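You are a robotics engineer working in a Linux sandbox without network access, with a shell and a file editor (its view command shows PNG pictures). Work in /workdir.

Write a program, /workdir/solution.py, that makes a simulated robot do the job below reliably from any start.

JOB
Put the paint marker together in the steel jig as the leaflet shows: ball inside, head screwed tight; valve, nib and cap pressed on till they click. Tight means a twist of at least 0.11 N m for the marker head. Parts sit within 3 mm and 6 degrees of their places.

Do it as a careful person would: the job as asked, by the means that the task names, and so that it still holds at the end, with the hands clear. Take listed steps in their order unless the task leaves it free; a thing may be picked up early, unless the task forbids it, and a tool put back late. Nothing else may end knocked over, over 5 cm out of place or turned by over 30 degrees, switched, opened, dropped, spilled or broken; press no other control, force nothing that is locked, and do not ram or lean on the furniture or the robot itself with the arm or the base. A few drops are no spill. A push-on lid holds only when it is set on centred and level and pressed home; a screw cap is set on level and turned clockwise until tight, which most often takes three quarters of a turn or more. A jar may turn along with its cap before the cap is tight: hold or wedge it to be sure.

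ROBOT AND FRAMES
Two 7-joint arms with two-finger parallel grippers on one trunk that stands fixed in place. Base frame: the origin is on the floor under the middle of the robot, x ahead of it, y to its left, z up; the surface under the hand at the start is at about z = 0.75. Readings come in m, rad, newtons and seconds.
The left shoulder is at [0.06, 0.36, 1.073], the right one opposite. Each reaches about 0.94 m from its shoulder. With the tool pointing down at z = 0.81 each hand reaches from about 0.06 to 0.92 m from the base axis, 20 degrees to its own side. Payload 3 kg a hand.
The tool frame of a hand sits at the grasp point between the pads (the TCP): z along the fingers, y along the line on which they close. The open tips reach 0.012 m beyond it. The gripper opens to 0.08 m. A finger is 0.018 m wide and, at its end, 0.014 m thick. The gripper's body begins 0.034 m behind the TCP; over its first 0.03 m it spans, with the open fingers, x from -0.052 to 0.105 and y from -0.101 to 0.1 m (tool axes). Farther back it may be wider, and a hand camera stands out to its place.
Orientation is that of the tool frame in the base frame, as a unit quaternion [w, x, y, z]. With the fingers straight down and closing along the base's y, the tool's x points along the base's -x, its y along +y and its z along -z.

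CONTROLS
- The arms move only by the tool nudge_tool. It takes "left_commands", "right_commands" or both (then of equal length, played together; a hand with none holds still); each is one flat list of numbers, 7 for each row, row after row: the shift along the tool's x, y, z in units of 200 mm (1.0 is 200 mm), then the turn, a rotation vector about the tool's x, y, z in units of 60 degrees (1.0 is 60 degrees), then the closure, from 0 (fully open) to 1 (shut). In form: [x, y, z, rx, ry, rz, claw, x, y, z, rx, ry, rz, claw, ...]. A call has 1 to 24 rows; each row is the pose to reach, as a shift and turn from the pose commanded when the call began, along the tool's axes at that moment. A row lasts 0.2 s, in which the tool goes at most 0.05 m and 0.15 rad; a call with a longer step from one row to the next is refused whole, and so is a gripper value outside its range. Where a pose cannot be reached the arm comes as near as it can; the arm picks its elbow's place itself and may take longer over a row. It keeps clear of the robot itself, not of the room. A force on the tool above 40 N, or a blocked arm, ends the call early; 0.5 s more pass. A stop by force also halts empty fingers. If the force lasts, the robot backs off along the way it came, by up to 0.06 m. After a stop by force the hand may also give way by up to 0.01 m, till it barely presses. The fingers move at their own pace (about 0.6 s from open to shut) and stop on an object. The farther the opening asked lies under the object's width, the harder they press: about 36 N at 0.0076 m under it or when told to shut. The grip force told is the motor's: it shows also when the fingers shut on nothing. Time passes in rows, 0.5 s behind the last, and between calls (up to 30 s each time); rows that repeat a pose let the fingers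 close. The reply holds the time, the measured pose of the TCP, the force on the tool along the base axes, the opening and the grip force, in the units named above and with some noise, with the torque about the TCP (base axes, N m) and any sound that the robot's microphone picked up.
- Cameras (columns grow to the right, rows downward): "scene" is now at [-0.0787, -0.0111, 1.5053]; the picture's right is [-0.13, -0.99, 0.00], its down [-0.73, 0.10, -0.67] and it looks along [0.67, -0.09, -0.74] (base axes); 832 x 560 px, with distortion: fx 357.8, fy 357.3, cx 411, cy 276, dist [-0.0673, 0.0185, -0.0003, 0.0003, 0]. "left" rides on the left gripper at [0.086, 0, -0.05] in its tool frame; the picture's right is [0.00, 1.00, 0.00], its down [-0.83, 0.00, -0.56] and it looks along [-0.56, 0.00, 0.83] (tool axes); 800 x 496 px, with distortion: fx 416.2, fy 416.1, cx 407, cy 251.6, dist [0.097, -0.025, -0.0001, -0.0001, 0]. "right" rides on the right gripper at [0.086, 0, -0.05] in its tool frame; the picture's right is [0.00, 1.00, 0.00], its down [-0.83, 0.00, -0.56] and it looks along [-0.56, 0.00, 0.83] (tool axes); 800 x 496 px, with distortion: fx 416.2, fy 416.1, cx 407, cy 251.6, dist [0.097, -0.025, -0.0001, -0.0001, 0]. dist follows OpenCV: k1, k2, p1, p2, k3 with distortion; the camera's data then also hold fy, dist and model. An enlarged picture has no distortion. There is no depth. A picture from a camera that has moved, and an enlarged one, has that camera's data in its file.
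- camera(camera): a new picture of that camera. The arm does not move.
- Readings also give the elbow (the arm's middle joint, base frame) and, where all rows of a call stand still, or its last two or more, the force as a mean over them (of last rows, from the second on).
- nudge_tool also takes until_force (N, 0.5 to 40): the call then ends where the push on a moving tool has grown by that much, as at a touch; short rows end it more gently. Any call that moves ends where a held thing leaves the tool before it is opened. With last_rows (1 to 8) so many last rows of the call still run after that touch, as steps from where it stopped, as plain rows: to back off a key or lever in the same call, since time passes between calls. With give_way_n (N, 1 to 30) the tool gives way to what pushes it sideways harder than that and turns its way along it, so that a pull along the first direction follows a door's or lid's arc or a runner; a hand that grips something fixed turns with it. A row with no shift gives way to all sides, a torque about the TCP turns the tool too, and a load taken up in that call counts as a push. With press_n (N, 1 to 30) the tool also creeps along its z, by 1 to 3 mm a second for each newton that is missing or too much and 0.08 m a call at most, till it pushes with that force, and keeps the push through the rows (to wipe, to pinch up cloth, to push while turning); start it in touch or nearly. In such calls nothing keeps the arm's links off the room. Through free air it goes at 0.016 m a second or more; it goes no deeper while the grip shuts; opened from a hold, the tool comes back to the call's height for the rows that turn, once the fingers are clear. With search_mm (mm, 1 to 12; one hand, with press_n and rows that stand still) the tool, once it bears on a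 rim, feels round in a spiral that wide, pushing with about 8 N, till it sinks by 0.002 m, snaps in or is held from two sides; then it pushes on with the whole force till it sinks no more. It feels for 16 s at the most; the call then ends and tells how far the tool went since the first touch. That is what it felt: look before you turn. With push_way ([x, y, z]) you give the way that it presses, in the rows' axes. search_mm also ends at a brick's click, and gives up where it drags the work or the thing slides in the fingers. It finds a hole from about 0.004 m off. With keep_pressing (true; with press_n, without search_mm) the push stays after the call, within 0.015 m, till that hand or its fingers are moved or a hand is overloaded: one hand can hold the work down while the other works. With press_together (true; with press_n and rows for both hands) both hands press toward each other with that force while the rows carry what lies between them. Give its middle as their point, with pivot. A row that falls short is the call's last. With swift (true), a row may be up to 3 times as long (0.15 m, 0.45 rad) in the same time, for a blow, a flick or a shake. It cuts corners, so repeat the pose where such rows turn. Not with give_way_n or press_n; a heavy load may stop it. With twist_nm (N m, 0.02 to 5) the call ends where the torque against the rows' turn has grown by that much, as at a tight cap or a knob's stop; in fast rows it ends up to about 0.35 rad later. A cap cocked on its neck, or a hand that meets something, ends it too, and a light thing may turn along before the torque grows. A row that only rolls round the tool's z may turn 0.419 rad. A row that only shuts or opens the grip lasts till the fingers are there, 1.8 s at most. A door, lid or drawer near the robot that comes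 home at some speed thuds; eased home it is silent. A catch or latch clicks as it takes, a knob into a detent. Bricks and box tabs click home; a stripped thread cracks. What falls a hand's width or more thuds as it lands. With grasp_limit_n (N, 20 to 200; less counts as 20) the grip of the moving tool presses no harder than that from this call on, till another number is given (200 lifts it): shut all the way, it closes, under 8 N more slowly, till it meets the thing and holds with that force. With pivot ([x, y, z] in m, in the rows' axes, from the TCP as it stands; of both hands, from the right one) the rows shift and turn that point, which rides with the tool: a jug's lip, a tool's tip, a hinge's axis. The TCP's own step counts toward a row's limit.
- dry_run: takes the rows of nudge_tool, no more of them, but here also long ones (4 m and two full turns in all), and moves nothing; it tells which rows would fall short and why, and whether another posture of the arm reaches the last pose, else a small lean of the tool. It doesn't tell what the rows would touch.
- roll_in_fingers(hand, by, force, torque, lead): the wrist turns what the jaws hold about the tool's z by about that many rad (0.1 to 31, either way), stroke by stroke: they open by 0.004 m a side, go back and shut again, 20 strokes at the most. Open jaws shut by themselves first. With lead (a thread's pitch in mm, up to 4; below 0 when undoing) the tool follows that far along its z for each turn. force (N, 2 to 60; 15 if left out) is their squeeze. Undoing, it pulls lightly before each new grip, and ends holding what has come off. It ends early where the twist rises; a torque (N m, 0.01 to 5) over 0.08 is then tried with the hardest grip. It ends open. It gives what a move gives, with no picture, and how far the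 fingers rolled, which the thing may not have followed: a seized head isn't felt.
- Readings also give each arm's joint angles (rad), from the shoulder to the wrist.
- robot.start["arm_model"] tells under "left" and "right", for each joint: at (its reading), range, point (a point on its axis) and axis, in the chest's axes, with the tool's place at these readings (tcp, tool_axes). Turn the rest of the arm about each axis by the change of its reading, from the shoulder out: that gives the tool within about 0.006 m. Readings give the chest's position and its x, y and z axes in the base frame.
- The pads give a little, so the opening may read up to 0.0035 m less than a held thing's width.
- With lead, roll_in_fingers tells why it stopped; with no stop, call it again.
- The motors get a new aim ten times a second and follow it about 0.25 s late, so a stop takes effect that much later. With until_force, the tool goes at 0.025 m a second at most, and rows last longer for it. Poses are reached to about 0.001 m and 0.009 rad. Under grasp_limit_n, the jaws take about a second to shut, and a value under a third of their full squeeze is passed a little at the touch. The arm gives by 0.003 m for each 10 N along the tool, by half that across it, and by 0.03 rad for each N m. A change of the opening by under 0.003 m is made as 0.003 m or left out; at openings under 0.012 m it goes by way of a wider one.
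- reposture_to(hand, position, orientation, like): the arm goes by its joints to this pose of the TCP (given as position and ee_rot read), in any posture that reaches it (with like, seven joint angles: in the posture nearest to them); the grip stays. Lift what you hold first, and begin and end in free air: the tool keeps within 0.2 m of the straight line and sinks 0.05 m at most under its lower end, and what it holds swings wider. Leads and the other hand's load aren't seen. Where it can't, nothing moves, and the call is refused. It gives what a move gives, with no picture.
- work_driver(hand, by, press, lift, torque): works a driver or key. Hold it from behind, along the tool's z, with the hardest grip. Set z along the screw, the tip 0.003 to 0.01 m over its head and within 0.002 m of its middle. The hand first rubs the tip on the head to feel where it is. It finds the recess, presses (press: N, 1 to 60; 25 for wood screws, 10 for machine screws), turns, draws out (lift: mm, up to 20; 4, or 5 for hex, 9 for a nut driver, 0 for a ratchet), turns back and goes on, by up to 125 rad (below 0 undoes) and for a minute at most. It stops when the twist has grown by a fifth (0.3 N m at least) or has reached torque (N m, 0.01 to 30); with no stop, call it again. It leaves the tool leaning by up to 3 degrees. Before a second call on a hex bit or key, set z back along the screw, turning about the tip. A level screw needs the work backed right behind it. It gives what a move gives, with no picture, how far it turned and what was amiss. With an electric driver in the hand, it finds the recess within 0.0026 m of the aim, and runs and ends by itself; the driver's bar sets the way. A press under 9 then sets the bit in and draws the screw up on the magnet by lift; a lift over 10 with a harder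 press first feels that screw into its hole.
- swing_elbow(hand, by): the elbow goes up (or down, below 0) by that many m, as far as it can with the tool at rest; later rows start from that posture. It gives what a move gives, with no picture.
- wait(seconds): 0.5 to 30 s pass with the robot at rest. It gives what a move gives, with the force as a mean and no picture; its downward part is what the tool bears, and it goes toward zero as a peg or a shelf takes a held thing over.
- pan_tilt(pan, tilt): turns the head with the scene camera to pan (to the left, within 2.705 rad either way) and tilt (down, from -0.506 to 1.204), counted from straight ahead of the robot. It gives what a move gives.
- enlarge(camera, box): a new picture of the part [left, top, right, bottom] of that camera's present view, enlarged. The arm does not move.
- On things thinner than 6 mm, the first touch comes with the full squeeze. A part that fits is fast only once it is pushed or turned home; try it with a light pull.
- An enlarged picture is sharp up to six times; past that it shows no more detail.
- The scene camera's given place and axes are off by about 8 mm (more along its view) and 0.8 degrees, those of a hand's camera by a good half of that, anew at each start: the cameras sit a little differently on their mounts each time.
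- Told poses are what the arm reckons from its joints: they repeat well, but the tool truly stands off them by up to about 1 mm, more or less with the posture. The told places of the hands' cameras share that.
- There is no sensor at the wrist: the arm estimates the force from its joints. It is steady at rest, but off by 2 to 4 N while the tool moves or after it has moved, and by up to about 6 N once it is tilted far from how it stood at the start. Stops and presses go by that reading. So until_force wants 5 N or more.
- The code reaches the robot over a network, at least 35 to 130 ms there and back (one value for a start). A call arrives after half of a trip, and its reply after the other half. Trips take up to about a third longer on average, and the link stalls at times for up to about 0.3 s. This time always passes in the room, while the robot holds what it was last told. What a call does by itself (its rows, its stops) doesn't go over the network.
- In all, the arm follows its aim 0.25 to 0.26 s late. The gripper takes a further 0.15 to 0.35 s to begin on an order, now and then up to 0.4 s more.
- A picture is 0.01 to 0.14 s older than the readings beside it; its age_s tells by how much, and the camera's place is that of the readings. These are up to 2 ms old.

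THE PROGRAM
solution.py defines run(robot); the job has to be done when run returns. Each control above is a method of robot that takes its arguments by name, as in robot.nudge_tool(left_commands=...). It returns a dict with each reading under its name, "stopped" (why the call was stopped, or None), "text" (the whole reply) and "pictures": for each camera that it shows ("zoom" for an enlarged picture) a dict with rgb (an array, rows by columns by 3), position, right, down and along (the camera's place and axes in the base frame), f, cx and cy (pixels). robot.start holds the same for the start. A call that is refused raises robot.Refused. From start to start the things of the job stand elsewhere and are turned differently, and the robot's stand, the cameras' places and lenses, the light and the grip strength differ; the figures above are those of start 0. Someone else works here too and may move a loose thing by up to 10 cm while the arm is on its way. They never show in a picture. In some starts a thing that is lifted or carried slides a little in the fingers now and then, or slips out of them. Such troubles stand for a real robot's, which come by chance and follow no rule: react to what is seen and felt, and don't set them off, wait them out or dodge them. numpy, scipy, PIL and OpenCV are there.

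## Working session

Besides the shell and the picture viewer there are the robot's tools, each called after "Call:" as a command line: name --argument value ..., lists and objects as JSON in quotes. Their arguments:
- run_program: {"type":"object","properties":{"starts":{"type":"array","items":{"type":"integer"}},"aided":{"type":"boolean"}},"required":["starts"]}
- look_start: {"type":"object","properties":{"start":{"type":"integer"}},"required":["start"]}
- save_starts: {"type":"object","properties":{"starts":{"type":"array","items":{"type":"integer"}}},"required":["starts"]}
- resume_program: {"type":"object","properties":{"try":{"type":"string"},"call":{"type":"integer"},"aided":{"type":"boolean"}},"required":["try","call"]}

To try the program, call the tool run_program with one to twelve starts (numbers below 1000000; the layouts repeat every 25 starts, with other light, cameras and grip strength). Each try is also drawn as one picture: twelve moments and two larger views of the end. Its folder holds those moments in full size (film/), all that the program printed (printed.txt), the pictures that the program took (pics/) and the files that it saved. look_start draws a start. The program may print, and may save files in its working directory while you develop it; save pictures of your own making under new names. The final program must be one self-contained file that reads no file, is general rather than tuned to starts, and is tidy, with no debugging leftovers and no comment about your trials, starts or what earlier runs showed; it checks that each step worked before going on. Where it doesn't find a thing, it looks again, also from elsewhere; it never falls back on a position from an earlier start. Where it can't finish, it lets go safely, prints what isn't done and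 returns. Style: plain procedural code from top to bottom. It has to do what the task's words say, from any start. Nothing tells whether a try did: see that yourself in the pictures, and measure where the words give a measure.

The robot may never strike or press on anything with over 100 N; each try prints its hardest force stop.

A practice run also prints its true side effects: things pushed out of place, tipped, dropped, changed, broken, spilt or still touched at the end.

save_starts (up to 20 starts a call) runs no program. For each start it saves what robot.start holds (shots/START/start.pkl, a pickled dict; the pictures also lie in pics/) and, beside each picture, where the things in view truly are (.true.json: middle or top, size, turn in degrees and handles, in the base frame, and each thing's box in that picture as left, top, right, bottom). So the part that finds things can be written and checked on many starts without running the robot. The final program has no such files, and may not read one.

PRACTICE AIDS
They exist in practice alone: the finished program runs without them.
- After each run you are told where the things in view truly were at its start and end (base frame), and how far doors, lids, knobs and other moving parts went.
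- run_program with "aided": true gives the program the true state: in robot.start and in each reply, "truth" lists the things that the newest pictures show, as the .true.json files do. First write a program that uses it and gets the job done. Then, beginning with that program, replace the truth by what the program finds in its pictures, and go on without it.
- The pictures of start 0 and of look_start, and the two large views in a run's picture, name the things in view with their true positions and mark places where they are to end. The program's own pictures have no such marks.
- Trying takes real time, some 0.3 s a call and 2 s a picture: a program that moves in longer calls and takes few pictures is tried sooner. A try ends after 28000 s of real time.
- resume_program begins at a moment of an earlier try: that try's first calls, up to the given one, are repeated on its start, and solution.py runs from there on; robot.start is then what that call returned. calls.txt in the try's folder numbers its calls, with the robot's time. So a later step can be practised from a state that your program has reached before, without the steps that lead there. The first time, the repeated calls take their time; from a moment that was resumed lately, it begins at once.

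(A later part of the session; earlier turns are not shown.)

```bash
cd /workdir && cat p4_plan.py
```

```text
# --------------------------------------------------------------- clearance

def post(radius, height, half=(0, 0)):
    return [solid([(0, 0), (radius, 0), (radius, height), (0, height)], "board", half)]


# What stands on and round the board, from the middle of its underside, with how much it may be grazed (m).
ON_BOARD = [
    (shift([0, 0, -0.001]), post(0.01, 8, (155, 90)), 1.0 * MM),
    (shift([-0.06, 0.05, 0]), post(12.5, 16), 1.5 * MM),
    (shift([0.08, 0.055, 0]), post(8.5, 16), 1.5 * MM),
    (shift([0.132, 0.02, 0]), post(14, 22), 1.5 * MM),
]
WORKPLACE = ON_BOARD + [
    (pose(about("x", 27.0), [0.02, -0.35, -0.03]), post(10, 320, (210, 55)), -0.01),
    (shift([-0.162, -0.261, 0]), post(38, 46), -0.008),
    (shift([0.378, -0.101, 0]), post(45, 90), -0.008),
    (shift([0.365, -0.315, 0]), post(120, 130), -0.008),
    (shift([0.73, 0, 0]), post(10, 150, (300, 600)), -0.008),
]
LEAST_GAP = 2.6 * MM


def grid(xs, ys, zs, radius):
    points = np.stack(np.meshgrid(xs, ys, zs), -1).reshape(-1, 3)
    return np.c_[points, np.full(len(points), radius)] * MM


def gripper(opening):
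    """The hand as balls (x, y, z, radius) in the tool's frame."""
    finger = np.vstack([grid(np.linspace(-9, 9, 5), [0, 7, 14.5], [12.5, 8, 3.5, -1, -5], 0),
                        grid([-8, 0, 8], [11, 16], [-12], 3), grid([-8, 0, 8], [10, 21], [-20, -28], 4)])
    fingers = [(finger + [0, opening / 2, 0, 0]) * [1, side, 1, 1] for side in (-1, 1)]
    across = np.linspace(-93, 93, 12)
    body = [grid([-16, 0, 16], across, [-42], 10), grid([-43, 43], across, [-53], 11),
            grid([-30, 30], [-90, 90], [-75, -100], 22), grid([-36], [-45, 0, 45], [-85], 20),
            grid([62], np.linspace(-45, 45, 5), [-55], 13), grid([79], np.linspace(-45, 45, 5), [-61], 13),
            grid([96], np.linspace(-45, 45, 5), [-69], 13), grid([85], [-30, 30], [-95], 30),
            grid([0], [0], [-110, -160, -210], 65)]
    return np.vstack(fingers + body)


def arm_balls(hand, q):
    """The forearm and wrist as balls, for rows of joint angles."""
    _, points, axes = forward(hand, q)
    share, aside, radius = np.array([(0, 0, 0.1), (0.25, 0, 0.09), (0.5, 0, 0.08), (0.75, 0, 0.07), (1, 0, 0.07)] + [
        (share, aside, 0.06) for share in (0.7, 1) for aside in (-0.07, 0.07)]).T[..., None]
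    centres = points[:, None, 3] * (1 - share) + points[:, None, 4] * share + axes[:, None, 5] * aside
    return np.concatenate([centres, np.broadcast_to(radius, centres.shape[:2] + (1,))], 2)


def carried(poses, balls):
    centres = np.einsum("nij,kj->nki", poses[:, :3, :3], balls[:, :3]) + poses[:, None, :3, 3]
    return np.concatenate([centres, np.broadcast_to(balls[:, 3:], centres.shape[:2] + (1,))], 2)


def obstacles(wanted=None):
    things = [(state["board"] @ T, shape, graze) for T, shape, graze in WORKPLACE] if state["board"] is not None else []
    return things + [(T, SHAPES[name], 2.2 * MM * (name == wanted)) for name, T in state["at"].items()]


def clearance(balls, things):
    """For each row of balls, the least gap to the table and the things; up to 5 cm."""
    gaps = np.minimum(balls[..., 2] - balls[..., 3] - TABLE_Z + 2 * MM, 0.05)
    for T, shape, graze in things:
        local = apply(inverse(T), balls[..., :3])
        extent = np.abs(surface(shape)).max(0)
        near = np.all(np.abs(local) < extent + 0.05 + balls[..., 3:], -1)
        gaps[near] = np.minimum(gaps[near], distance(shape, local[near]) - balls[near][:, 3] + graze)
    return gaps.min(1)


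def arm_clearance(hand, q):
    """Gaps of the forearm to the things, and of the whole arm to the other arm."""
    coarse = grid([0, 50], [-45, 45], [-70], 70)
    own, others = (np.concatenate([arm_balls(h, angles), carried(forward(h, angles)[0], coarse)], 1)
                   for h, angles in ((hand, q), (other(hand), joints(other(hand))[None])))
    apart = np.linalg.norm(own[:, :, None, :3] - others[0, :, :3], axis=3) - own[:, :, None, 3] - others[0, :, 3]
    return np.minimum(clearance(own[:, :-len(coarse)], obstacles()), apart.min((1, 2)))


# ------------------------------------------------------------------ travel

def hull(hand):
    """The hand with what it holds, as balls."""
    balls = gripper(width(hand))
    if state["held"].get(hand):
        name, in_hand = state["held"][hand]
        points = apply(in_hand, surface(SHAPES[name])[::5])
        balls = np.vstack([balls, np.c_[points, np.zeros(len(points))]])
    return balls


def glide(hand, q, goal):
    """Goes by the joints to a posture and its pose, in legs short enough to keep to the planned way."""
    first = joints(hand)
    legs = int(np.max(np.abs(q - first) * [1.3, 2, 1.3, 2, 1.3, 1.3, 0.3])) + 1
    for leg in range(1, legs + 1):
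        like = first + (q - first) * leg / legs
        T = goal if leg == legs else forward(hand, like[None])[0][0]
        x, y, z, w = Rotation.from_matrix(T[:3, :3]).as_quat()
        stopped = order("reposture_to", hand=hand, position=T[:3, 3].tolist(), orientation=[w, x, y, z],
                        like=like.tolist())["stopped"]
        if stopped == "refused":
            stopped = not follow(hand, forward(hand, np.linspace(joints(hand), like, 12))[0][1:])
        if stopped:
            return False
    return True


def travel(hand, goal, q=None):
    """Goes to a pose through free air: up as far as needed, across by the joints, and down."""
    if q is None:
        q = solve(hand, goal[None])[0][0]
    balls, things, best = hull(hand), obstacles(), None
    for height in (0, 0.93, 0.98, 1.03, 1.08, 1.14, 1.2, 1.28):
        ends = np.array([tool(hand), goal])
        raised = ends[:, 2, 3] < height
        ends[raised, 2, 3] = height
        high = np.array([joints(hand), q])
        if raised.any():
            high[raised] = solve(hand, ends[raised], high[raised], 15)[0]
            ends[raised] = forward(hand, high[raised])[0]
        way = np.linspace(*high, int(np.abs(high[1] - high[0]).max() / 0.05) + 3)
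        gap = min(clearance(carried(forward(hand, way)[0], balls), things).min(), arm_clearance(hand, way).min())
        if best is None or gap > best[0] + 2 * MM:
            best = (gap, ends, high, raised)
        if gap > 0.03:
            break
    gap, ends, high, raised = best
    if gap < 5 * MM or (raised[0] and not follow(hand, [ends[0]])):
        return False
    if np.abs(high[1] - joints(hand)).max() < 0.15:
        return follow(hand, [ends[1], goal])
    return glide(hand, high[1], ends[1]) and (not raised[1] or follow(hand, [goal]))


def park(hand):
    goal = pose(DOWN, [0.3, 0.4 * SIDE[hand], 1.15])
    return np.linalg.norm(tool(hand)[:3, 3] - goal[:3, 3]) < 0.02 or travel(hand, goal)


# ------------------------------------------------------- choosing the grasp

# Heights on each part for the pads' lowest corner, the best first (mm).
HOLD = {"barrel": (58, 66, 48), "ball": (1, 2.5), "valve": (14.8, 17), "ring": (1, 3, -2), "head": (7, 13, 1),
        "nib": (17.5, 20), "cap": (16, 21, 26, 9, 3)}
# Height of each part's underside over the barrel's: where it first meets the marker, and where it is home (mm).
MOUTH = {"barrel": 24, "ball": 101, "valve": 99, "ring": 113, "head": 110, "nib": 132, "cap": 152.5}
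HOME = {"barrel": 0, "ball": 101, "valve": 87, "ring": 101, "head": 86.7, "nib": 117.5, "cap": 117.3}
THREAD_LENGTH = 6
POCKET_FLOOR = 12 * MM
PAD_MIDDLE = 3.75 * MM
STAND_OFF = 0.08
LEANS = (-90, -75, -60, -50, -40, -30, -15, 0, 15, 30, 45, 60)
ASIDES = (-7.5, -5, -2.5, 0, 2.5, 5, 7.5)


def settled(name, T):
    """The same pose with the freedom that the part's symmetry leaves taken out."""
    if name == "ball":
        return shift(middle(name, T) - HEIGHT[name] / 2 * UP)
    if name == "ring" and T[2, 2] < 0:
        T = flipped(name, T)
    if name != "ring" and angle(T[:3, 2], UP) < 2.5:
        R = swing(T[:3, 2], UP) @ T[:3, :3]
        T = pose(R, apply(T, HEIGHT[name] * UP) - HEIGHT[name] * UP)
    if name in ("jig", "barrel"):
        return T
    y = unit(np.cross(T[:3, 2], UP if abs(T[2, 2]) < 0.98 else [1.0, 0, 0]))
    return pose(np.array([np.cross(y, T[:3, 2]), y, T[:3, 2]]).T, T[:3, 3])


def span(name, low, high, spin):
    """The part's greatest width between two heights (mm), along its y when turned by spin."""
    heights = np.linspace(low, high, 40) * MM
    return 2 * max(np.interp(heights, body["profile"][:, 1], body["profile"][:, 0], 0, 0).max()
                   + body["half"][int(spin % 180 == 0)] for body in SHAPES[name])


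def grasps(name, lows, leans, play, skew=0.0):
    """Ways to hold a part across its axis, each with the tool's pose in the part's frame.

    With skew (degrees) the fingers come down askew, and the part turns to suit them as they shut.
    """
    ways = []
    spins = {spin: pose(about("z", spin), [0, 0, 0]) for spin in range(0, 360, 90 if name == "barrel" else 15)}
    for low, lean, aside in itertools.product(lows, leans, ASIDES):
        R = about("y", float(lean)) @ DOWN
        across, half = np.abs(R[::2, ::2]) @ [9, 8.75]
        if abs(aside) > across - 3.7:
            continue
        grasp = pose(R, np.array([aside, 0, low + half]) * MM - PAD_MIDDLE * R[:, 2])
        cost = 1.5 * (aside / across) ** 2 + 0.5 * abs(lean) / 45 + 0.4 * (lean > 0) + 0.5 * (lean > 30) + 0.3 * (low != lows[0])
        widths = {spin: span(name, low, low + 2 * half, spin) for spin in (0, 90)}
        askew = turned_about((low + half) * MM * UP, about("x", skew)) @ grasp
        for spin, spun in spins.items():
            side = spin % 180 * (name == "barrel")
            ways.append({"grasp": spun @ grasp, "approach": spun @ askew, "kind": (low, lean, aside, side),
                         "span": widths[side], "opening": widths[side] + 2 * play, "cost": cost})
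    return ways


def loose_grasps(name, skew):
    """Ways to hold a part only to move it aside: anywhere across it, or by its two ends."""
    lows = [share * HEIGHT[name] / MM - 10 for share in (0.5, 0.35, 0.65, 0.2, 0.8)]
    ways = grasps(name, lows, range(-165, 181, 15), (3 + abs(skew) / 6) * MM, skew)
    ways = [dict(way, cost=0.5 * (way["kind"][2] / 5) ** 2 + 0.3 * (way["kind"][0] != lows[0])) for way in ways]
    backs = {"valve": (3, 5), "ring": (3, 5), "nib": (3, 5), "head": (7,), "cap": (7,)}.get(name, ()) * (skew == 0)
    for spin, aside, back in itertools.product(range(0, 360, 15), ASIDES if name == "nib" else ASIDES[1:-1], backs):
        for R in about("z", float(spin)) @ about("x", [90.0, -90.0]):
            grasp = pose(R, HEIGHT[name] / 2 * UP + R @ [aside * MM, 0, -PAD_MIDDLE - back * MM])
            ways.append({"grasp": grasp, "approach": grasp, "kind": (aside, "ends", back), "span": HEIGHT[name],
                         "opening": HEIGHT[name] + 6 * MM, "cost": 0.6 + 0.5 * (aside / 5) ** 2 + back / 15})
    return ways


def penalty(gap):
    return np.where(gap < LEAST_GAP, np.inf, 0.8 * np.maximum(0, 1 - gap / (8 * MM)) ** 2 + 0.2 * (1 - gap / 0.05))


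def hand_cost(poses, opening, things):
    """How near the hand comes to things at these poses and on the way to them along its fingers."""
    gaps = np.full(len(poses), 0.05)
    for back in (0, 0.008, 0.02, 0.04, 0.06, STAND_OFF):
        free = gaps >= LEAST_GAP
        if free.any():
            balls = carried(poses[free] @ shift(-back * UP), gripper(0.08 if back == STAND_OFF else opening))
            gaps[free] = np.minimum(gaps[free], clearance(balls, things))
    return penalty(gaps)


def arm_cost(hand, poses, before):
    """Cost of the arm's postures at these poses and at those before them, with the latter postures."""
    q, strain = solve(hand, poses)
    q_before, strain_before = solve(hand, before, q, 12)
    return strain + 0.5 * strain_before + penalty(clearance(arm_balls(hand, q), obstacles()) / 2), q_before


def seat(name, height):
    """Where a part is when its underside is that high (mm) on the marker's axis."""
    base = state["at"]["jig"] @ shift(POCKET_FLOOR * UP) if name == "barrel" else state["at"]["marker"]
    return base @ shift(height * MM * UP)


def landing(name):
    """How high (mm) a part's underside is when it has only been set on."""
    return HOME[name] + THREAD_LENGTH * (name == "head")


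def fittings(name, way, hands):
    """For each hand, the best way to fit the part that it holds like this: cost, pose over the marker, posture."""
    turns = pose(about("z", np.arange(0, 360, 180.0 if name == "barrel" else 15.0)), [0, 0, 0]) @ way["grasp"]
    home = seat(name, landing(name) + 4 * (name == "ring")) @ turns
    above = seat(name, MOUTH[name] + 25) @ turns
    cost = hand_cost(home, way["opening"], [thing for thing in obstacles("marker") if thing[1] is not SHAPES[name]])
    free = np.flatnonzero(np.isfinite(cost))
    best = {hand: (np.inf, None, None) for hand in hands}
    for hand in hands if len(free) else ():
        more, q = arm_cost(hand, home[free], above[free])
        more += 2 * np.maximum(0, SIDE[hand] * home[free, 1, 2])
        k = np.argmin(cost[free] + more)
        best[hand] = (cost[free][k] + more[k], above[free][k], q[k])
    return best


def pickings(name, ways):
    """Those of the ways by which a hand can pick the part where it lies, the cheapest first."""
    poses = state["at"][name] @ np.array([way["approach"] for way in ways])
    openings = np.array([way["opening"] for way in ways])
    cost = np.array([way["cost"] for way in ways]) + 2 * poses[:, 2, 1] ** 2
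    cost[(poses[:, 2, 2] > -0.55) | (np.abs(poses[:, 2, 1]) > 0.55)] = np.inf
    for opening in set(openings):
        same = (openings == opening) & np.isfinite(cost)
        cost[same] += hand_cost(poses[same], opening, obstacles(name))
    free = np.flatnonzero(np.isfinite(cost))
    found = []
    for hand in HANDS if len(free) else ():
        more, q = arm_cost(hand, poses[free], poses[free] @ shift(-STAND_OFF * UP))
        found += [dict(ways[k], hand=hand, pose=poses[k], q=angles,
                       cost=cost[k] + extra + 0.4 * (gap_angle(tool(hand), poses[k]) > 8))
                  for k, extra, angles in zip(free, more, q) if np.isfinite(extra)]
    return sorted(found, key=lambda way: way["cost"])


def choose(name):
    """The best way to pick a part from which the same hand can fit it; None if there is none."""
    best, least, known = None, np.inf, {}
    for lows, play, extra in ((HOLD[name][:1], 4.5 * MM, 0.0), (HOLD[name], 2.8 * MM, 0.6)):
        for way in pickings(name, grasps(name, lows, LEANS, play)) if least > 3 else ():
            if way["cost"] + extra > least:
                break
            if way["kind"] not in known:
                known[way["kind"]] = fittings(name, way, HANDS)
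            total = way["cost"] + extra + known[way["kind"]][way["hand"]][0]
            if total < least:
                best, least = dict(way, total=total), total
    return best


def free_places(hand):
    """A few places on the table or the board with the most room round them, for that hand."""
    cells = apply(state["board"], grid(range(-240, 101, 20), range(-160, 241, 20), [12], 0)[:, :3])
    edge = off_axis(ON_BOARD[0][1][0], apply(inverse(state["board"]), cells))
    room = np.min([np.abs(edge) + 0.012] + [distance(shape, apply(inverse(T), cells)) for T, shape, _ in obstacles()[1:]], 0)
    worth = np.minimum(room, 0.09) - 0.1 * np.linalg.norm(cells[:, :2] - [0.55, 0.15 * SIDE[hand]], axis=1)
    cells[:, 2] = np.where(edge < 0, BOARD_Z, TABLE_Z)
    places = []
    for k in np.argsort(-worth):
        if len(places) < 3 and all(np.linalg.norm(cells[k] - place) > 0.07 for place in places):
            places.append(cells[k])
    return places


def placings(name, way):
    """Ways to set a held part down in a free place, standing if it can be, the cheapest first."""
    spins = range(0, 360, 90 if name == "barrel" else 10)
    rests = [np.eye(3)] + [about("y", 90.0) @ about("z", float(spin)) for spin in spins if name not in ("ball", "ring")]
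    held = [R @ way["grasp"][:3, :3] for R in rests]
    rests = [R for R, H in zip(rests, held) if H[2, 2] < 0.1 and abs(H[2, 1]) < (0.1 if R[2, 2] < 0.5 else 1.1)]
    parts = []
    for R, place, yaw in itertools.product(rests, free_places(way["hand"]), range(0, 360, 30)):
        R = about("z", float(yaw)) @ R
        sunk = (surface(SHAPES[name]) @ R[2]).min()
        parts.append(pose(R, place - R @ (HEIGHT[name] / 2 * UP) * [1, 1, 0] - sunk * UP))
    if not parts:
        return []
    parts = np.array(parts)
    poses = shift(2 * MM * UP) @ parts @ way["grasp"]
    cost = hand_cost(poses, way["opening"], obstacles()) + (parts[:, 2, 2] < 0.5) * (2.0 if name == "barrel" else 0.5)
    more, q = arm_cost(way["hand"], poses, shift(0.05 * UP) @ poses)
    return [{"part": parts[k], "q": q[k], "cost": cost[k] + more[k]}
            for k in np.argsort(cost + more) if np.isfinite(cost[k] + more[k])]


def choose_loose(name):
    """The best way to pick a part in order to set it down elsewhere; None if there is none."""
    best, least, tried = None, np.inf, set()
    ways = pickings(name, loose_grasps(name, 0))
    if not ways or ways[0]["cost"] > 4:
        ways = pickings(name, [way for skew in (0, -18, 18) for way in loose_grasps(name, skew)])
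    for way in ways:
        kind = (way["hand"], way["kind"][1], way["kind"][-1])
        if way["cost"] > least or len(tried) > 11:
            break
        if kind not in tried:
            tried.add(kind)
            total = way["cost"] + min([placing["cost"] for placing in placings(name, way)] + [np.inf])
            if total < least:
                best, least = dict(way, total=total), total
    return best
```

```bash
cd /workdir && cat p5_search.py p5_fit.py
```

```text
# --------------------------------------------------------------- searching

WORK_AREA = np.array([[0.26, -0.4], [1.02, 0.44]])
SPOT_SIZE = {"jig": 28, "barrel": 16, "head": 12, "cap": 12, "valve": 7, "ring": 8, "nib": 8, "ball": 3.5}
LOOKOUTS = [("left", [0.44, 0.14, 1.31]), ("right", [0.44, -0.11, 1.31]), ("left", [0.58, 0.3, 1.24]),
            ("right", [0.62, -0.2, 1.26]), ("left", [0.36, 0.02, 1.2])]
TILES = [[left, top, left + 400, top + 248] for left in (50, 350) for top in (15, 215)]


def board_edges(T, view, reach):
    points, along = segments(np.array(rectangle(155, 90, 8)) * MM, 3 * MM)[:2]
    columns = [(points, along, points * (np.abs(along) < 0.5) * [1, 1, 0], np.full(len(points), "board"))]
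    circle = about("z", np.arange(0, 360, 12.0))
    for place, (nest,), _ in ON_BOARD[1:]:
        radius, height = nest["profile"][2]
        columns.append((apply(place, radius * circle[:, :, 0] + height * UP), circle[:, :, 1], circle[:, :, 0],
                        np.full(len(circle), "")))
    return [np.concatenate(column) for column in zip(*columns)]


def fit_board(T, views, stray, turning):
    return fit_edges(board_edges, T, views, np.array([5, 3, 2, 1.2]) * MM, (stray, stray, 1e-5, 1e-5, 1e-5, turning))[0]


def find_board(views):
    """The board's pose on the table, from its colour in views from above; None if it isn't there."""
    cells = np.stack(np.meshgrid(*[np.arange(low, high, 2 * MM) for low, high in WORK_AREA.T], [BOARD_Z]), -1)[:, :, 0]
    total, count = np.zeros((2,) + cells.shape[:2], np.float32)
    for view in views:
        pixels = project(view, cells)
        seen = in_sight(view, pixels)
        total += seen * (2 * sample(tone(view, "board"), pixels) - 1)
        count += seen
    offsets = np.stack(np.meshgrid(*[np.arange(-100, 101) * 2 * MM] * 2, [0]), -1)[:, :, 0]
    best = (0.0, None)
    for yaw in range(-15, 16, 3):
        outside = off_axis(WORKPLACE[0][1][0], offsets @ about("z", yaw))
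        inner, outer = (outside < 0) & (outside > -0.02), (outside > 0) & (outside < 0.02)
        score = cv2.filter2D(total / np.maximum(count, 1), -1, np.float32(inner / inner.sum() - outer / outer.sum()))
        _, peak, _, (column, row) = cv2.minMaxLoc(score)
        if peak > best[0]:
            best = (peak, pose(about("z", yaw), cells[row, column]))
    if best[0] < 0.5:
        return None
    return fit_board(shift((TABLE_Z - BOARD_Z) * UP) @ best[1], views, 10 * MM, 0.05)


def spots(name, views):
    """Resting poses at which a part's colour stands out and nothing known is in the way, best match first."""
    peaks = []
    for view in views:
        seen = cv2.resize(tone(view, LOOKS[name][0]["tone"]) * view["free"], None, fx=0.5, fy=0.5, interpolation=cv2.INTER_AREA)
        size = 0.5 * SPOT_SIZE[name] * MM * view["f"] * -view["eye"][2, 2] / (view["eye"][2, 3] - BOARD_Z)
        blob = cv2.GaussianBlur(seen, (0, 0), 0.8 * size) - cv2.GaussianBlur(seen, (0, 0), 2 * size)
        top = (blob == cv2.dilate(blob, np.ones((9, 9), np.uint8))) & (blob > 0.04)
        peaks += [(blob[row, column], view, 2.0 * np.array([column, row])) for row, column in np.argwhere(top)]
    things = [(T, shape, 0.0) for T, shape, _ in obstacles()[len(ON_BOARD):] if shape is not SHAPES[name]]
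    found, places = [], []
    for _, view, pixel in sorted(peaks, key=lambda peak: -peak[0]):
        sight = on_level(view, pixel, BOARD_Z + np.arange(0.008, 0.3, 0.006))
        outside = np.any(sight[0, :2] < WORK_AREA[0]) or np.any(sight[0, :2] > WORK_AREA[1])
        if outside or sum(np.linalg.norm(place - sight[0]) < SPOT_SIZE[name] * MM for place in places) > 1:
            continue
        if len(found) < 8 and clearance(np.pad(sight, ((0, 0), (0, 1)))[None], things)[0] > 1.5 * MM:
            places.append(sight[0])
            found.append(guesses(name, view, pixel, (4 + SPOT_SIZE[name]) * MM)[0])
    return sorted(found, key=lambda spot: -spot[0])


def rested(name, T, eye, reach):
    """The pose moved along the line of sight onto the table or the board, where that is within reach."""
    points = apply(T, surface(SHAPES[name]))
    on_board = off_axis(ON_BOARD[0][1][0], apply(inverse(state["board"]), points)) < -2 * MM
    gap = (points[:, 2] - np.where(on_board, BOARD_Z, TABLE_Z)).min()
    way = eye - T[:3, 3]
    state["gap"] = gap  #DEV
    return settled(name, shift(way / way[2] * min(-gap, reach) * (gap < reach)) @ T)


def zoom_on(hand, name, point, play):
    radius = np.linalg.norm(surface(SHAPES[name]) - HEIGHT[name] / 2 * UP, axis=1).max()
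    return look_at(hand, point + radius * np.vstack([np.eye(3), -np.eye(3)]), play)


def masked(view, blocks, border):
    """The view without the outlines of these sets of points, widened by border (m)."""
    free = view["free"].copy()
    for points in blocks:
        outer = cv2.convexHull(np.round(project(view, points)).astype(np.int32))
        reach = border * view["f"] / np.linalg.norm(points.mean(0) - view["eye"][:3, 3])
        cv2.polylines(cv2.fillConvexPoly(free, outer, 0), [outer], True, 0, max(1, int(2 * reach)))
    return dict(view, free=free)


def agree(name, T, U):
    """Whether two poses of a part are the same, as far as a view from afar tells."""
    twisted = name in ("jig", "barrel") and abs(T[:3, 0] @ U[:3, 0]) < 0.995
    return np.linalg.norm(middle(name, T) - middle(name, U)) < 8 * MM and angle(T[:3, 2], U[:3, 2]) < 7 and not twisted


def recognise(name, views, point, play):
    """Notes a part's pose if the views (of one camera) show it within play of the point; True if they do."""
    views = [view for view in views if view is not None]
    if not views:
        return False
    if name == "jig" and "marker" in state["at"]:
        upper = surface(SHAPES["marker"]).clip([-1, -1, 0.024])
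        views = [masked(view, [apply(state["at"]["marker"], upper)], 2 * MM) for view in views]
    view, eye = views[-1], views[-1]["eye"][:3, 3]
    ranked = guesses(name, view, project(view, point), play)
    starts = []
    for score, T in ranked:
        if score > ranked[0][0] - 0.25 and len(starts) < 6 and all(gap_angle(T, U) > 15.5 for U in starts):
            starts.append(T)
    if name in state["at"]:
        starts.append(state["at"][name])
    fits = [refine(name, T, [view], 4 * MM) for T in starts]
    fits += [refine(name, flipped(name, T), [view], 4 * MM) for T, _ in sorted(fits, key=lambda fit: -fit[1])[:2]
             if name in ("nib", "cap") or (name == "barrel" and abs(T[2, 2]) < 0.5)]
    T, support = max(fits, key=lambda fit: fit[1] + 0.5 * likeness(name, fit[0], view))
    if len(views) > 1:
        T, support = max((refine(name, shift(nearer * MM * unit(eye - T[:3, 3])) @ T, views) for nearer in (-7, 0, 7, 14)),
                         key=lambda fit: fit[1])
    colour = max(likeness(name, T, view) for view in views)
    dshow(view, [(T, edges_of(name))], name); print('   seen', name, len(views), 'sup %.2f col %.2f' % (support, colour), np.array([f[1] for f in fits]), derr(name, rested(name, T, eye, 0.015 * np.linalg.norm(eye - point))), 'gap %.1f' % (state['gap'] * 1000))  #DEV
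    if colour < 0.55 or support < 0.2:
        return False
    far = np.linalg.norm(eye - point)
    T = rested(name, T, eye, 0.015 * far)
    if not (far > 0.35 and name in state["at"] and agree(name, T, state["at"][name])):
        state["at"][name] = T
    return True


def spot_check(hand, name, T):
    point = middle(name, T)
    return recognise(name, [zoom_on(hand, name, point, 12 * MM)], point, 12 * MM)


def lookout(hand, eye):
    """The tool's pose that puts the camera at eye, facing the middle of the work area."""
    mount = state["camera"][hand]["mount"]
    R = swing(DOWN @ mount[:3, 2], np.array([0.6, 0.03, TABLE_Z]) - eye) @ DOWN
    return pose(R, eye - R @ mount[:3, 3])


def survey(names):
    """Looks for these parts from above, from one side after the other; returns those it didn't find."""
    missing = [name for name in SPOT_SIZE if name in names]
    for hand, eye in LOOKOUTS:
        if not (park(other(hand)) and travel(hand, lookout(hand, eye))):
            continue
        set_fingers(hand, 0.08)
        missing = [name for name in missing if not (name in state["at"] and spot_check(hand, name, state["at"][name]))]
        if missing:
            tiles = [enlarge(hand, box) for box in TILES]
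            for k, tile in enumerate(tiles): dshow(tile, [], 'tile')  #DEV
            if state["board"] is None:
                state["board"] = find_board(tiles)
            if state["board"] is not None:
                missing = [name for name in missing
                           if not any(spot_check(hand, name, T) for score, T in spots(name, tiles)[:2] if score > 0.55)]
        if not missing:
            break
    for name in missing:
        state["at"].pop(name, None)
    return missing


# --------------------------------------------------------- lining a part up

def held_pose(hand):
    return tool(hand) @ state["held"][hand][1]


def bodies_at(name, height):
    return [solid(body["profile"] / MM, body["tone"], body["half"] / MM, body["creased"], height) for body in SHAPES[name]]


def model_marker(names):
    """Makes the marker's model of these parts."""
    heights = {name: HOME[name] if name in state["done"] else landing(name) for name in names if name != "ball"}
    SHAPES["marker"] = LOOKS["marker"] = [body for name in heights for body in bodies_at(name, heights[name])]


def watch(watcher, point):
    """Sets a hand where its camera sees the point from another side than the other hand's does."""
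    hand = other(watcher)
    azimuth, rise = (a.ravel() for a in np.meshgrid(np.arange(0, 360, 12.0), [14.0, 24.0, 34.0]))
    out = (about("z", azimuth) @ about("y", -rise))[:, :, 0]
    R = about("z", azimuth + 180) @ about("y", rise - 44) @ DOWN
    poses = pose(R, point + 0.36 * out - R @ state["camera"][watcher]["mount"][:3, 3])
    own = eye_of(hand)[:3, 3] - point
    apart = np.abs((azimuth - np.degrees(np.arctan2(own[1], own[0])) + 90) % 180 - 90)
    q, strain = solve(watcher, poses)
    sight = np.pad(point + np.linspace(0.035, 0.35, 32)[:, None] * out[:, None], ((0, 0), (0, 0), (0, 1)))
    balls = np.vstack([carried(tool(hand)[None], gripper(width(hand)))[0], arm_balls(hand, joints(hand)[None])[0]])
    open_way = (np.linalg.norm(sight[:, :, None, :3] - balls[:, :3], axis=3) - balls[:, 3]).min((1, 2))
    gap = np.minimum(clearance(carried(poses, gripper(0.08)), obstacles()), arm_clearance(watcher, q))
    cost = strain + ((apart - 60) / 25) ** 2 + np.abs(rise - 24) / 30 + 2 * np.maximum(0, 1 - open_way / 0.02)
    cost[(gap < 0.035) | (open_way < 4 * MM) | (clearance(sight, obstacles()) < 4 * MM) | (apart < 25)] = np.inf
    return any(np.isfinite(cost[k]) and travel(watcher, poses[k], q[k]) for k in np.argsort(cost)[:4])


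def in_fingers(name, part, hand, view):
    """Fits a held part's pose, allowing that it has slid or turned between the pads."""
    pad, closing = apply(tool(hand), PAD_MIDDLE * UP), tool(hand)[:3, 1]
    best = refine(name, part, [view], 3 * MM, 3 * MM, 0.06)
    for _ in range(3):
        T = best[0]
        sizes = (-1, 1) if best[1] > 0.4 else (-3, -2, -1, 1, 2, 3)
        slips = [slip for size in sizes for slip in (
            shift(5 * MM * size * T[:3, 2]), shift(4 * MM * size * np.cross(closing, T[:3, 2])),
            shift(-4 * MM * size * UP), turned_about(pad, turn(0.17 * size * closing)))]
        rival = max((refine(name, slip @ T, [view], 3 * MM, 3 * MM, 0.06) for slip in slips), key=lambda fit: fit[1])
        if rival[1] < best[1] + 0.08:
            break
        best = rival
    return best


def sighting(hand, viewer):
    """The poses of the held part and of what takes it, as one camera sees them, and how sure that is."""
    name, part = state["held"][hand][0], held_pose(hand)
    target = "jig" if name == "barrel" else "marker"
    base, body = state["at"][target], apply(part, surface(SHAPES[name]))
    around = surface(LOOKS[target])
    if target == "marker":
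        around = np.vstack([0.065 * UP, around[around[:, 2] > 0.08]])
    view = look_at(viewer, np.vstack([body, apply(base, around)]), 6 * MM)
    if view is None:
        return part, base, 0.0
    near = np.sign(apply(inverse(tool(hand)), view["eye"][:3, 3])[1])
    fingers = [apply(tool(hand), on_finger(block, near, width(hand))) for block in FINGER_BLOCKS] * (viewer != hand)
    seen, sure = refine(target, base, [masked(view, fingers + [body], 2.5 * MM)], 4 * MM, 4 * MM, 0.012)
    drift = (apply(seen @ inverse(base), part[:3, 3]) - part[:3, 3]) * (viewer != hand)
    view = masked(view, [points + drift for points in fingers], 1.0 * MM)
    before = shift(drift) @ part  #DEV
    part, surer = (part, 1.0) if name == "ball" else in_fingers(name, shift(drift) @ part, hand, view)
    dshow(view, [(part, edges_of(name)), (seen, edges_of(target))], name + '_' + viewer); print('      sight', viewer, '%.2f %.2f' % (sure, surer), 'base', (seen[:3, 3] - base[:3, 3]) * 1000, 'part', (middle(name, part) - middle(name, before)) * 1000, '%.1f' % angle(part[:3, 2], before[:3, 2]))  #DEV
    return part, seen, min(sure, surer)


def weight(way, along):
    """Trust in a measure that is good across a line of sight, and only that share of it along the line."""
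    return np.eye(3) - (1 - along) * np.outer(unit(way), unit(way))


def measure(hand, watched):
    """Brings the held part's pose in the hand and the marker's up to date; False if no camera makes them out."""
    name = state["held"][hand][0]
    target = "jig" if name == "barrel" else "marker"
    part, base, sure = sighting(hand, hand)
    if sure > 0.22:
        state["at"][target], state["held"][hand] = base, (name, inverse(tool(hand)) @ part)
    part_seen, base_seen, sure_beside = sighting(hand, other(hand)) if watched else (None, None, 0.0)
    if sure_beside > 0.25:
        part = held_pose(hand)
        own, side = (part[:3, 3] - eye_of(viewer)[:3, 3] for viewer in (hand, other(hand)))
        moved = state["at"][target] @ inverse(base_seen) @ part_seen
        trust, flat = (1.0 if sure > 0.22 else 0.1), [1, 1, 0]
        place = np.linalg.solve(trust * weight(own, 0.02) + weight(side, 0.0),
                                weight(side, 0.0) @ (moved[:3, 3] - part[:3, 3]))
        lean = np.linalg.solve(trust * weight(own * flat, 0.03) + weight(side * flat, 0.03),
                               weight(side * flat, 0.03) @ (moved[:3, 2] - part[:3, 2]))
        print('      fused', place * 1000, np.degrees(lean))  #DEV
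        part = pose(swing(part[:3, 2], part[:3, 2] + lean) @ part[:3, :3], part[:3, 3] + place)
        state["held"][hand] = (name, inverse(tool(hand)) @ part)
    return sure > 0.22 or sure_beside > 0.25


def lined_up(hand, height):
    """The tool's pose at which the held part stands on the marker's axis with its underside that high (mm)."""
    name, in_hand = state["held"][hand]
    part, goal = held_pose(hand), seat(name, height)
    R = swing(part[:3, 2], goal[:3, 2]) @ part[:3, :3]
    if name == "barrel":
        R = goal[:3, :3] @ about("z", 180.0 * (part[:3, 0] @ goal[:3, 0] < 0))
    return pose(R, goal[:3, 3]) @ inverse(in_hand)


def offset(hand):
    """Where the held part's underside is, in mm from the foot of the marker's axis."""
    return apply(inverse(seat(state["held"][hand][0], 0)), held_pose(hand)[:3, 3]) / MM


def shows_on_marker(name, hand):
    """Whether the hand's camera sees the part's colour where the part stands out of the marker."""
    new = bodies_at(name, landing(name))
    T = seat(name, 0)
    view = look_at(hand, apply(T, surface(new)), 12 * MM)
    if view is None:
        return False
    eye, shares = apply(inverse(T), view["eye"][:3, 3]), []
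    for body in new:
        points = (body["rings"][1:] + body["rings"][:-1]) / 2
        points = points[np.sum(body["faces"] * unit(eye - points), 2) > 0.35]
        covered = hidden(SHAPES["marker"], points, eye)
        pixels = project(view, apply(T, points[~covered & (points[:, 2] > 0.03)]))
        if len(pixels):
            shares += list(sample(tone(view, body["tone"]), pixels)[in_sight(view, pixels)])
    dshow(view, [(T, lambda T, v, r: outline(new, eye, True))], name + '_on'); print('      shows', name, hand, len(shares), '%.2f' % np.mean(shares + [0]))  #DEV
    return len(shares) > 10 and np.mean(shares) > 0.5
```

```bash
cd /workdir && cat p6_job.py
```

```text
# --------------------------------------------------- picking up, setting down

def look_closely(hand, name):
    """Measures a part from the present pose and one beside it, and with it the board and the part's neighbours."""
    here, point = tool(hand), middle(name, state["at"][name])
    beside = here @ shift([[0, 0.055, -0.015], [0, -0.055, -0.015], [0.04, 0, -0.04], [0, 0, -0.06]])
    q, strain = solve(hand, beside, joints(hand), 15)
    free = np.isfinite(strain) & (clearance(carried(beside, gripper(0.08)), obstacles()) > 0.012) & (arm_clearance(hand, q) > 0.012)
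    views = []
    for stop in list(beside[free][:1]) + [here]:
        follow(hand, [stop])
        views.append(zoom_on(hand, name, point, 12 * MM))
    around = look_at(hand, point + 0.07 * np.array([[1, 1, 0], [1, -1, 0], [-1, 1, 0], [-1, -1, 0]]))
    if around is not None:
        before = state["board"]  #DEV
        state["board"] = fit_board(state["board"], [around], 3 * MM, 0.004)
        dshow(around, [(state["board"], board_edges)], 'board'); print('   board moved', (state["board"] - before)[:2, 3] * 1000)  #DEV
    if not recognise(name, views, point, 12 * MM):
        return False
    for neighbour in set(state["at"]) - {name, "marker", "jig"}:
        T = state["at"][neighbour]
        if distance(SHAPES[neighbour], apply(inverse(T), point)) < 0.06:
            spot_check(hand, neighbour, T)
    return True


def holds(hand):
    """Whether the hand still has what it took; if not, it opens."""
    if hand in state["held"] and width(hand) < 4 * MM:
        print("The %s slipped out of the fingers." % state["held"].pop(hand)[0])
        set_fingers(hand, 0.08)
    return hand in state["held"]


def take(name, way):
    """Grips a part from just before it and lifts it."""
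    hand = way["hand"]
    set_fingers(hand, way["opening"])
    if follow(hand, [way["pose"] @ shift(-0.04 * UP)], 0.015) and creep(hand, way["pose"]) < 3 * MM:
        set_fingers(hand, 0)
        dsay('gripped', hand); print('   goal', way['pose'][:3, 3] * 1000, 'span %.1f' % (way['span'] * 1000))  #DEV
        if -4.5 * MM < width(hand) - way["span"] < 2 * MM:
            part = state["at"].pop(name) @ way["approach"] @ inverse(way["grasp"])
            in_hand = inverse(tool(hand)) @ part
            in_hand[1, 3] = inverse(way["grasp"])[1, 3]
            state["held"][hand] = (name, in_hand)
            follow(hand, [shift(0.045 * UP) @ tool(hand)], 0.012)
            if holds(hand):
                return True
    dsay('NOT TAKEN', hand)  #DEV
    set_fingers(hand, max(way["opening"], width(hand) + 4 * MM))
    follow(hand, [shift(0.02 * UP) @ way["pose"] @ shift(-0.05 * UP)], 0.015)
    return False


def fetch(name, chooser):
    """Picks a part up in the way that the chooser likes best after a close look; returns that way, or None."""
    way = chooser(name)
    for _ in range(4):
        if way is None:
            return None
        hand = way["hand"]
        print(name, chooser.__name__, hand, way['kind'], '%.2f' % way['total'])  #DEV
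        park(other(hand))
        set_fingers(hand, 0.08)
        if not (travel(hand, way["pose"] @ shift(-STAND_OFF * UP), way["q"]) and look_closely(hand, name)):
            return None
        way = chooser(name)
        if way is not None and way["hand"] == hand and gap_angle(tool(hand), way["pose"]) < 20:
            print('   then', way['kind'], '%.2f' % way['total'])  #DEV
            return way if follow(hand, [way["pose"] @ shift(-STAND_OFF * UP)]) and take(name, way) else None
    return None


def let_go(hand, way):
    """Opens the fingers a little and draws them back from what they held."""
    state["held"].pop(hand, None)
    set_fingers(hand, max(way["opening"], width(hand) + 7 * MM))
    follow(hand, [tool(hand)] * 3 + [tool(hand) @ shift(-0.06 * UP)], 0.012)
    set_fingers(hand, 0.08)


def set_down(way):
    """Sets the held part down in a free place, if possible so that it can be picked from there and fitted."""
    hand = way["hand"]
    name, in_hand = state["held"][hand]
    options = placings(name, way)
    for option in options[:24:4]:
        state["at"][name] = settled(name, option["part"])
        option["cost"] += (choose(name) or {"total": 20})["total"] - 30
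        del state["at"][name]
    park(other(hand))
    for option in sorted(options, key=lambda option: option["cost"])[:5]:
        goal = option["part"] @ inverse(in_hand)
        print('   set down', name, middle(name, option['part']) * 1000, option['part'][:3, 2], '%.1f' % option['cost'])  #DEV
        arrived = travel(hand, shift(0.05 * UP) @ goal, option["q"])
        if not holds(hand):
            return False
        if arrived:
            creep(hand, shift(-3 * MM * UP) @ goal)
            dsay('down', hand); print('   goal', goal[:3, 3] * 1000)  #DEV
            state["at"][name] = settled(name, option["part"])
            let_go(hand, way)
            return True
    return False


def move_aside(name):
    way = fetch(name, choose_loose)
    return way is not None and set_down(way)


def make_room(name):
    """Moves a part that can't be taken as it lies, or else a neighbour that is in the way."""
    if choose_loose(name) is not None:
        return move_aside(name)
    point = middle(name, state["at"][name])
    neighbours = sorted(set(state["at"]) - {name, "jig", "marker"}, key=lambda n: np.linalg.norm(middle(n, state["at"][n]) - point))
    for neighbour in neighbours:
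        T = state["at"].pop(neighbour)
        helps = choose_loose(name) is not None
        state["at"][neighbour] = T
        if helps and choose_loose(neighbour) is not None:
            return move_aside(neighbour)
    return False


# ----------------------------------------------------------------- fitting

CLICKING = ("valve", "nib", "cap")
FIRM_PUSH = 31.0
TIGHT = 0.22
PITCH = 2.0


def ease_off(hand, axis, rest):
    for _ in range(4):
        push = (force(hand) - rest) @ axis
        if push > 3:
            nudge(hand, [shift(0.35 * MM * push * axis) @ tool(hand)] * 3)


def insert(hand):
    """Lowers the held part along the axis in small steps, giving way to what guides it.

    True if it clicked, or came to rest no higher than it should.
    """
    name = state["held"][hand][0]
    axes, rest, clicks = seat(name, 0)[:3, :3], force(hand), state["clicks"]
    aim, near = np.zeros(2), landing(name) + (5 if name == "ring" else 3.5)
    for _ in range(70):
        push, place = (force(hand) - rest) @ axes, offset(hand)
        print('         %.1f %.1f %.1f  F %.0f %.0f %.1f' % (*place, *push))  #DEV
        limit = 9.0 if place[2] > near else FIRM_PUSH if name in CLICKING else 5.0
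        if state["clicks"] > clicks or push[2] > limit or place[2] < landing(name) - (0 if name == "ball" else 9):
            break
        sideways = np.linalg.norm(push[:2])
        if push[2] < 3 and sideways < 3:
            aside = 0.5 * (aim - place[:2])
        else:
            aside = 0.25 * max(0.0, sideways - 1.5) * unit(push[:2])
            aim = place[:2] + aside
        stopped = nudge(hand, [shift(axes @ np.r_[aside, -2.0] * MM) @ tool(hand)] * 3)["stopped"]
        if stopped or not holds(hand):
            break
    if hand not in state["held"]:
        return False
    depth = offset(hand)[2]
    ease_off(hand, axes[:, 2], rest)
    return state["clicks"] > clicks or (depth <= near and (name == "ball" or depth > landing(name) - 9))


def feel_for_hole(hand):
    """Feels round from where the held part bears on a rim, and takes where it sinks in for the axis."""
    name = state["held"][hand][0]
    down = -seat(name, 0)[:3, 2] @ tool(hand)[:3, :3]
    nudge(hand, [tool(hand)] * 3, press_n=8, search_mm=4, push_way=down.tolist())
    if holds(hand):
        astray = seat(name, 0)[:3, :2] @ offset(hand)[:2] * MM
        state["held"][hand] = (name, inverse(tool(hand)) @ shift(-astray) @ held_pose(hand))
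        nudge(hand, [tool(hand) @ shift(-2 * MM * down)] * 3)


def fit(name, way):
    """Carries the held part to the marker, lines it up and lowers it in; True if it went in and was let go."""
    hand = way["hand"]
    cost, above, q = fittings(name, way, [hand])[hand]
    if not (np.isfinite(cost) and travel(hand, above, q) and holds(hand)):
        return False
    seen, watched = measure(hand, False), False
    if seen and not move_exactly(hand, lined_up(hand, MOUTH[name] + 10), 0.01, until_force=8):
        return False
    if name != "ball":
        watched = watch(other(hand), held_pose(hand)[:3, 3])
    print('   watched', watched)  #DEV
    for attempt in range(3):
        for height in (5, 3):
            if not (holds(hand) and measure(hand, watched)):
                return False
            move_exactly(hand, lined_up(hand, MOUTH[name] + height), 0.005)
        went_in = holds(hand) and insert(hand)
        if not went_in and attempt > 0 and holds(hand) and offset(hand)[2] > landing(name):
            feel_for_hole(hand)
            went_in = holds(hand) and insert(hand)
        if went_in:
            let_go(hand, way)
            return True
        print('   JAM')  #DEV
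        if holds(hand):
            follow(hand, [shift((MOUTH[name] + 8 - offset(hand)[2]) * MM * seat(name, 0)[:3, 2]) @ tool(hand)], 0.005)
    return False


def over_marker(height, by_camera=False):
    """Brings a hand, or its camera, over the marker, pointing down its axis.

    Returns the hand and its pose for going on to that height (mm).
    """
    poses = seat("marker", height) @ pose(about("z", np.arange(0, 360, 15.0)) @ DOWN, [0, 0, 0])
    options = []
    for hand in HANDS:
        frame = inverse(state["camera"][hand]["mount"]) if by_camera else np.eye(4)
        goals, before = poses @ frame, poses @ shift(-STAND_OFF * UP) @ frame
        cost, q = arm_cost(hand, goals, before)
        cost += 0.3 * np.abs(q[:, 6] - state["arm"][hand]["range"][6].mean())
        options += [(cost[k], hand, goals[k], before[k], q[k]) for k in np.argsort(cost)[:2] if np.isfinite(cost[k])]
    for _, hand, goal, before, q in sorted(options, key=lambda option: option[0]):
        park(other(hand))
        set_fingers(hand, 0.08)
        if travel(hand, before, q):
            return hand, goal
    return None, None


def seen_from_above(hand, goal):
    """Corrects the marker's pose, and the tool's goal with it, by the hand's view of it."""
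    before, points = state["at"]["marker"], surface(SHAPES["marker"])
    view = look_at(hand, apply(before, points[points[:, 2] > 0.08]), 0.015)
    T, support = refine("marker", before, [view], 3 * MM, 2.5 * MM, 0.008)
    dshow(view, [(T, edges_of('marker'))], 'above'); print('   above %.2f' % support, (apply(T, 0.12 * UP) - apply(before, 0.12 * UP)) * 1000)  #DEV
    state["at"]["marker"] = T if support > 0.3 else before
    return state["at"]["marker"] @ inverse(before) @ goal


def ball_inside():
    """Whether a look down the neck shows the ball, as a light disc on the barrel's dark floor."""
    hand = over_marker(170, by_camera=True)[0]
    if hand is None:
        return False
    circle = about("z", np.arange(0, 360, 15.0))[:, :, 0]
    view = look_at(hand, apply(seat("marker", 99), 0.011 * circle))
    light = np.log(cv2.GaussianBlur(view["rgb"].mean(2), (0, 0), 2) + 0.016)
    centres = grid(np.arange(-6, 7), np.arange(-6, 7), [0], 0)[:, None, :3]
    inner, outer = (sample(light, project(view, apply(seat("marker", 10), centres + radius * MM * circle))) for radius in (4.8, 8))
    dshow(view, [], 'neck'); print('NOTE neck %.2f' % np.percentile(inner - outer, 25, axis=1).max())  #DEV
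    return np.percentile(inner - outer, 25, axis=1).max() > 0.3


def press_home(name):
    """Pushes a part that sits on the marker home with the fingertips; True if it clicks or is as deep as it goes."""
    top = HOME[name] + HEIGHT[name] / MM + 12.3
    hand, goal = over_marker(top)
    if hand is None:
        return False
    goal, clicks = seen_from_above(hand, goal), state["clicks"]
    set_fingers(hand, 0)
    follow(hand, [goal @ shift(-0.03 * UP)], 0.015)
    rest = force(hand)
    creep(hand, goal)
    for _ in range(16):
        if state["clicks"] == clicks and (rest - force(hand)) @ goal[:3, 2] < FIRM_PUSH:
            nudge(hand, [tool(hand) @ shift(1.5 * MM * UP)] * 3)
            dsay('press', hand)  #DEV
    short = (goal[:3, 3] - tool(hand)[:3, 3]) @ goal[:3, 2]
    follow(hand, [goal @ shift(-STAND_OFF * UP)], 0.01)
    set_fingers(hand, 0.08)
    return state["clicks"] > clicks or abs(short) < 2.5 * MM


def screw_tight():
    """Turns the head down its thread; True if it goes a good way and then twice meets the twist asked for."""
    hand, goal = over_marker(landing("head") + 24)
    if hand is None:
        return False
    goal = seen_from_above(hand, goal)
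    set_fingers(hand, 0.043)
    stops = 0
    if follow(hand, [goal @ shift(-0.04 * UP)], 0.015) and creep(hand, goal) < 3 * MM:
        for _ in range(6):
            reply = order("roll_in_fingers", hand=hand, by=14, force=15, torque=TIGHT, lead=PITCH)
            dsay('rolled', hand)  #DEV
            rolled = reply.get("fingers rolled", 0.0)
            state["rolled"] += rolled
            twisted = "twist" in (reply["stopped"] or "")
            stops = stops * (rolled < 0.6) + 1 if twisted else 0
            if stops == 2:
                break
    set_fingers(hand, 0.048)
    follow(hand, [tool(hand) @ shift(-STAND_OFF * UP)], 0.015)
    return stops == 2 and state["rolled"] > 0.6 * 2 * np.pi * THREAD_LENGTH / PITCH


# ------------------------------------------------------------------ the job

STEPS = {"barrel": "barrel set in the jig", "ball": "ball put in the barrel", "valve": "valve pressed on",
         "ring": "ring put on the valve", "head": "head screwed tight", "nib": "nib pressed in", "cap": "cap pressed on"}


def inspect(name):
    """Looks at a part from close above it; True if it is there."""
    point = middle(name, state["at"][name])
    poses = shift(point) @ pose(about("z", np.arange(-60, 61, 30.0)) @ DOWN, [0, 0, 0])
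    for height, hand in itertools.product((0.17, 0.24), sorted(HANDS, key=lambda hand: -SIDE[hand] * point[1])):
        poses[:, 2, 3] = TABLE_Z + height
        q, cost = solve(hand, poses)
        cost += 0.1 * np.abs(np.arange(-2, 3)) + penalty(clearance(carried(poses, gripper(0.08)), obstacles()) - 0.03)
        k = np.argmin(cost)
        if np.isfinite(cost[k]) and park(other(hand)) and travel(hand, poses[k], q[k]) and look_closely(hand, name):
            return True
    return False


def take_stock(names):
    """Looks where these parts and the jig are now; False if the jig is not to be found."""
    jig = state["at"].get("jig")
    if "jig" in survey(names + ["jig"]):
        return False
    if state["at"]["jig"] is not jig:
        if "marker" in state["at"]:
            state["at"]["marker"] = seat("barrel", 0)
        inspect("jig")
        print('NOTE jig', derr('jig', state['at']['jig']))  #DEV
        if "marker" in state["at"]:
            state["at"]["marker"] = seat("barrel", 0)
    return True


def shut_in_later():
    """The parts that no hand could pick up once the marker stands in the jig."""
    lying, shut_in = state["at"], []
    state["at"] = dict(lying, marker=seat("barrel", 0))
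    names = list(STEPS)
    for k, name in enumerate(names[1:], 1):
        state["at"].pop(names[k - 1], None)
        model_marker(names[:k])
        if name in lying and choose(name) is None and choose_loose(name) is None:
            shut_in.append(name)
    state["at"] = lying
    return shut_in


def is_on(name):
    """Whether a look from above shows the part on the marker, or in it."""
    if name == "ball":
        return ball_inside()
    hand = over_marker(landing(name) + HEIGHT[name] / MM + 12)[0]
    return hand is not None and shows_on_marker(name, hand)


def expect_on(name, on):
    """Reckons with the marker as it is with that part on it, or without."""
    model_marker(state["done"] + [name] * on)
    if on:
        state["at"].setdefault("marker", seat("barrel", 0))
    elif name == "barrel":
        state["at"].pop("marker", None)


def put_on(name):
    """Takes a part that lies about and sets it on the marker; True if it is seen there afterwards."""
    expect_on(name, False)
    if choose(name) is None:
        if choose_loose(name) is None:
            inspect(name)
        if choose(name) is None:
            make_room(name)
            return False
    way = fetch(name, choose)
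    if way is None:
        return False
    hand, fitted = way["hand"], fit(name, way)
    if holds(hand):
        set_down(way)
        return False
    expect_on(name, True)
    return fitted and (name != "ball" and shows_on_marker(name, hand) or is_on(name))


def mount(name):
    """Does one step of the leaflet, starting afresh from a look round whenever something goes amiss."""
    misses = 0
    for _ in range(10):
        clicks = state["clicks"]
        if state["held"] or misses > 2 or not take_stock(list(STEPS)[len(state["done"]):]):
            return False
        if name in state["at"]:
            if not put_on(name):
                continue
        else:
            expect_on(name, True)
            if not is_on(name):
                misses += 1
                continue
        if name == "head":
            if screw_tight():
                return True
        elif name not in CLICKING or state["clicks"] > clicks or press_home(name):
            return True
    return False


def assemble():
    for hand in HANDS:
        calibrate(hand, state["robot"].start["pictures"][hand], tool(hand))
    if not take_stock(list(STEPS)):
        return
    save('s0')  #DEV
    for name in shut_in_later():
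        print('SHUT IN', name)  #DEV
        for _ in range(4):
            if not state["held"] and name in shut_in_later():
                inspect(name)
                make_room(name)
                take_stock(list(STEPS))
    for name in STEPS:
        if not mount(name):
            return
        state["done"].append(name)
        model_marker(state["done"])
        if name == 'barrel': ball_inside()  #DEV
        save(name)  #DEV


def run(robot):
    state.update(robot=robot, reply=robot.start, closure=dict.fromkeys(HANDS, 0.0), camera={}, board=None,
                 at={}, held={}, done=[], clicks=0, rolled=0.0)
    state['truth'] = {t['name']: t for t in robot.start.get('truth', [])}  #DEV
    load_arms(robot.start)
    assemble()
    for hand in HANDS:
        park(hand)
    left = [text for name, text in STEPS.items() if name not in state["done"]]
    print("Not done: " + ", ".join(left) + "." if left else "The marker is put together.")
```

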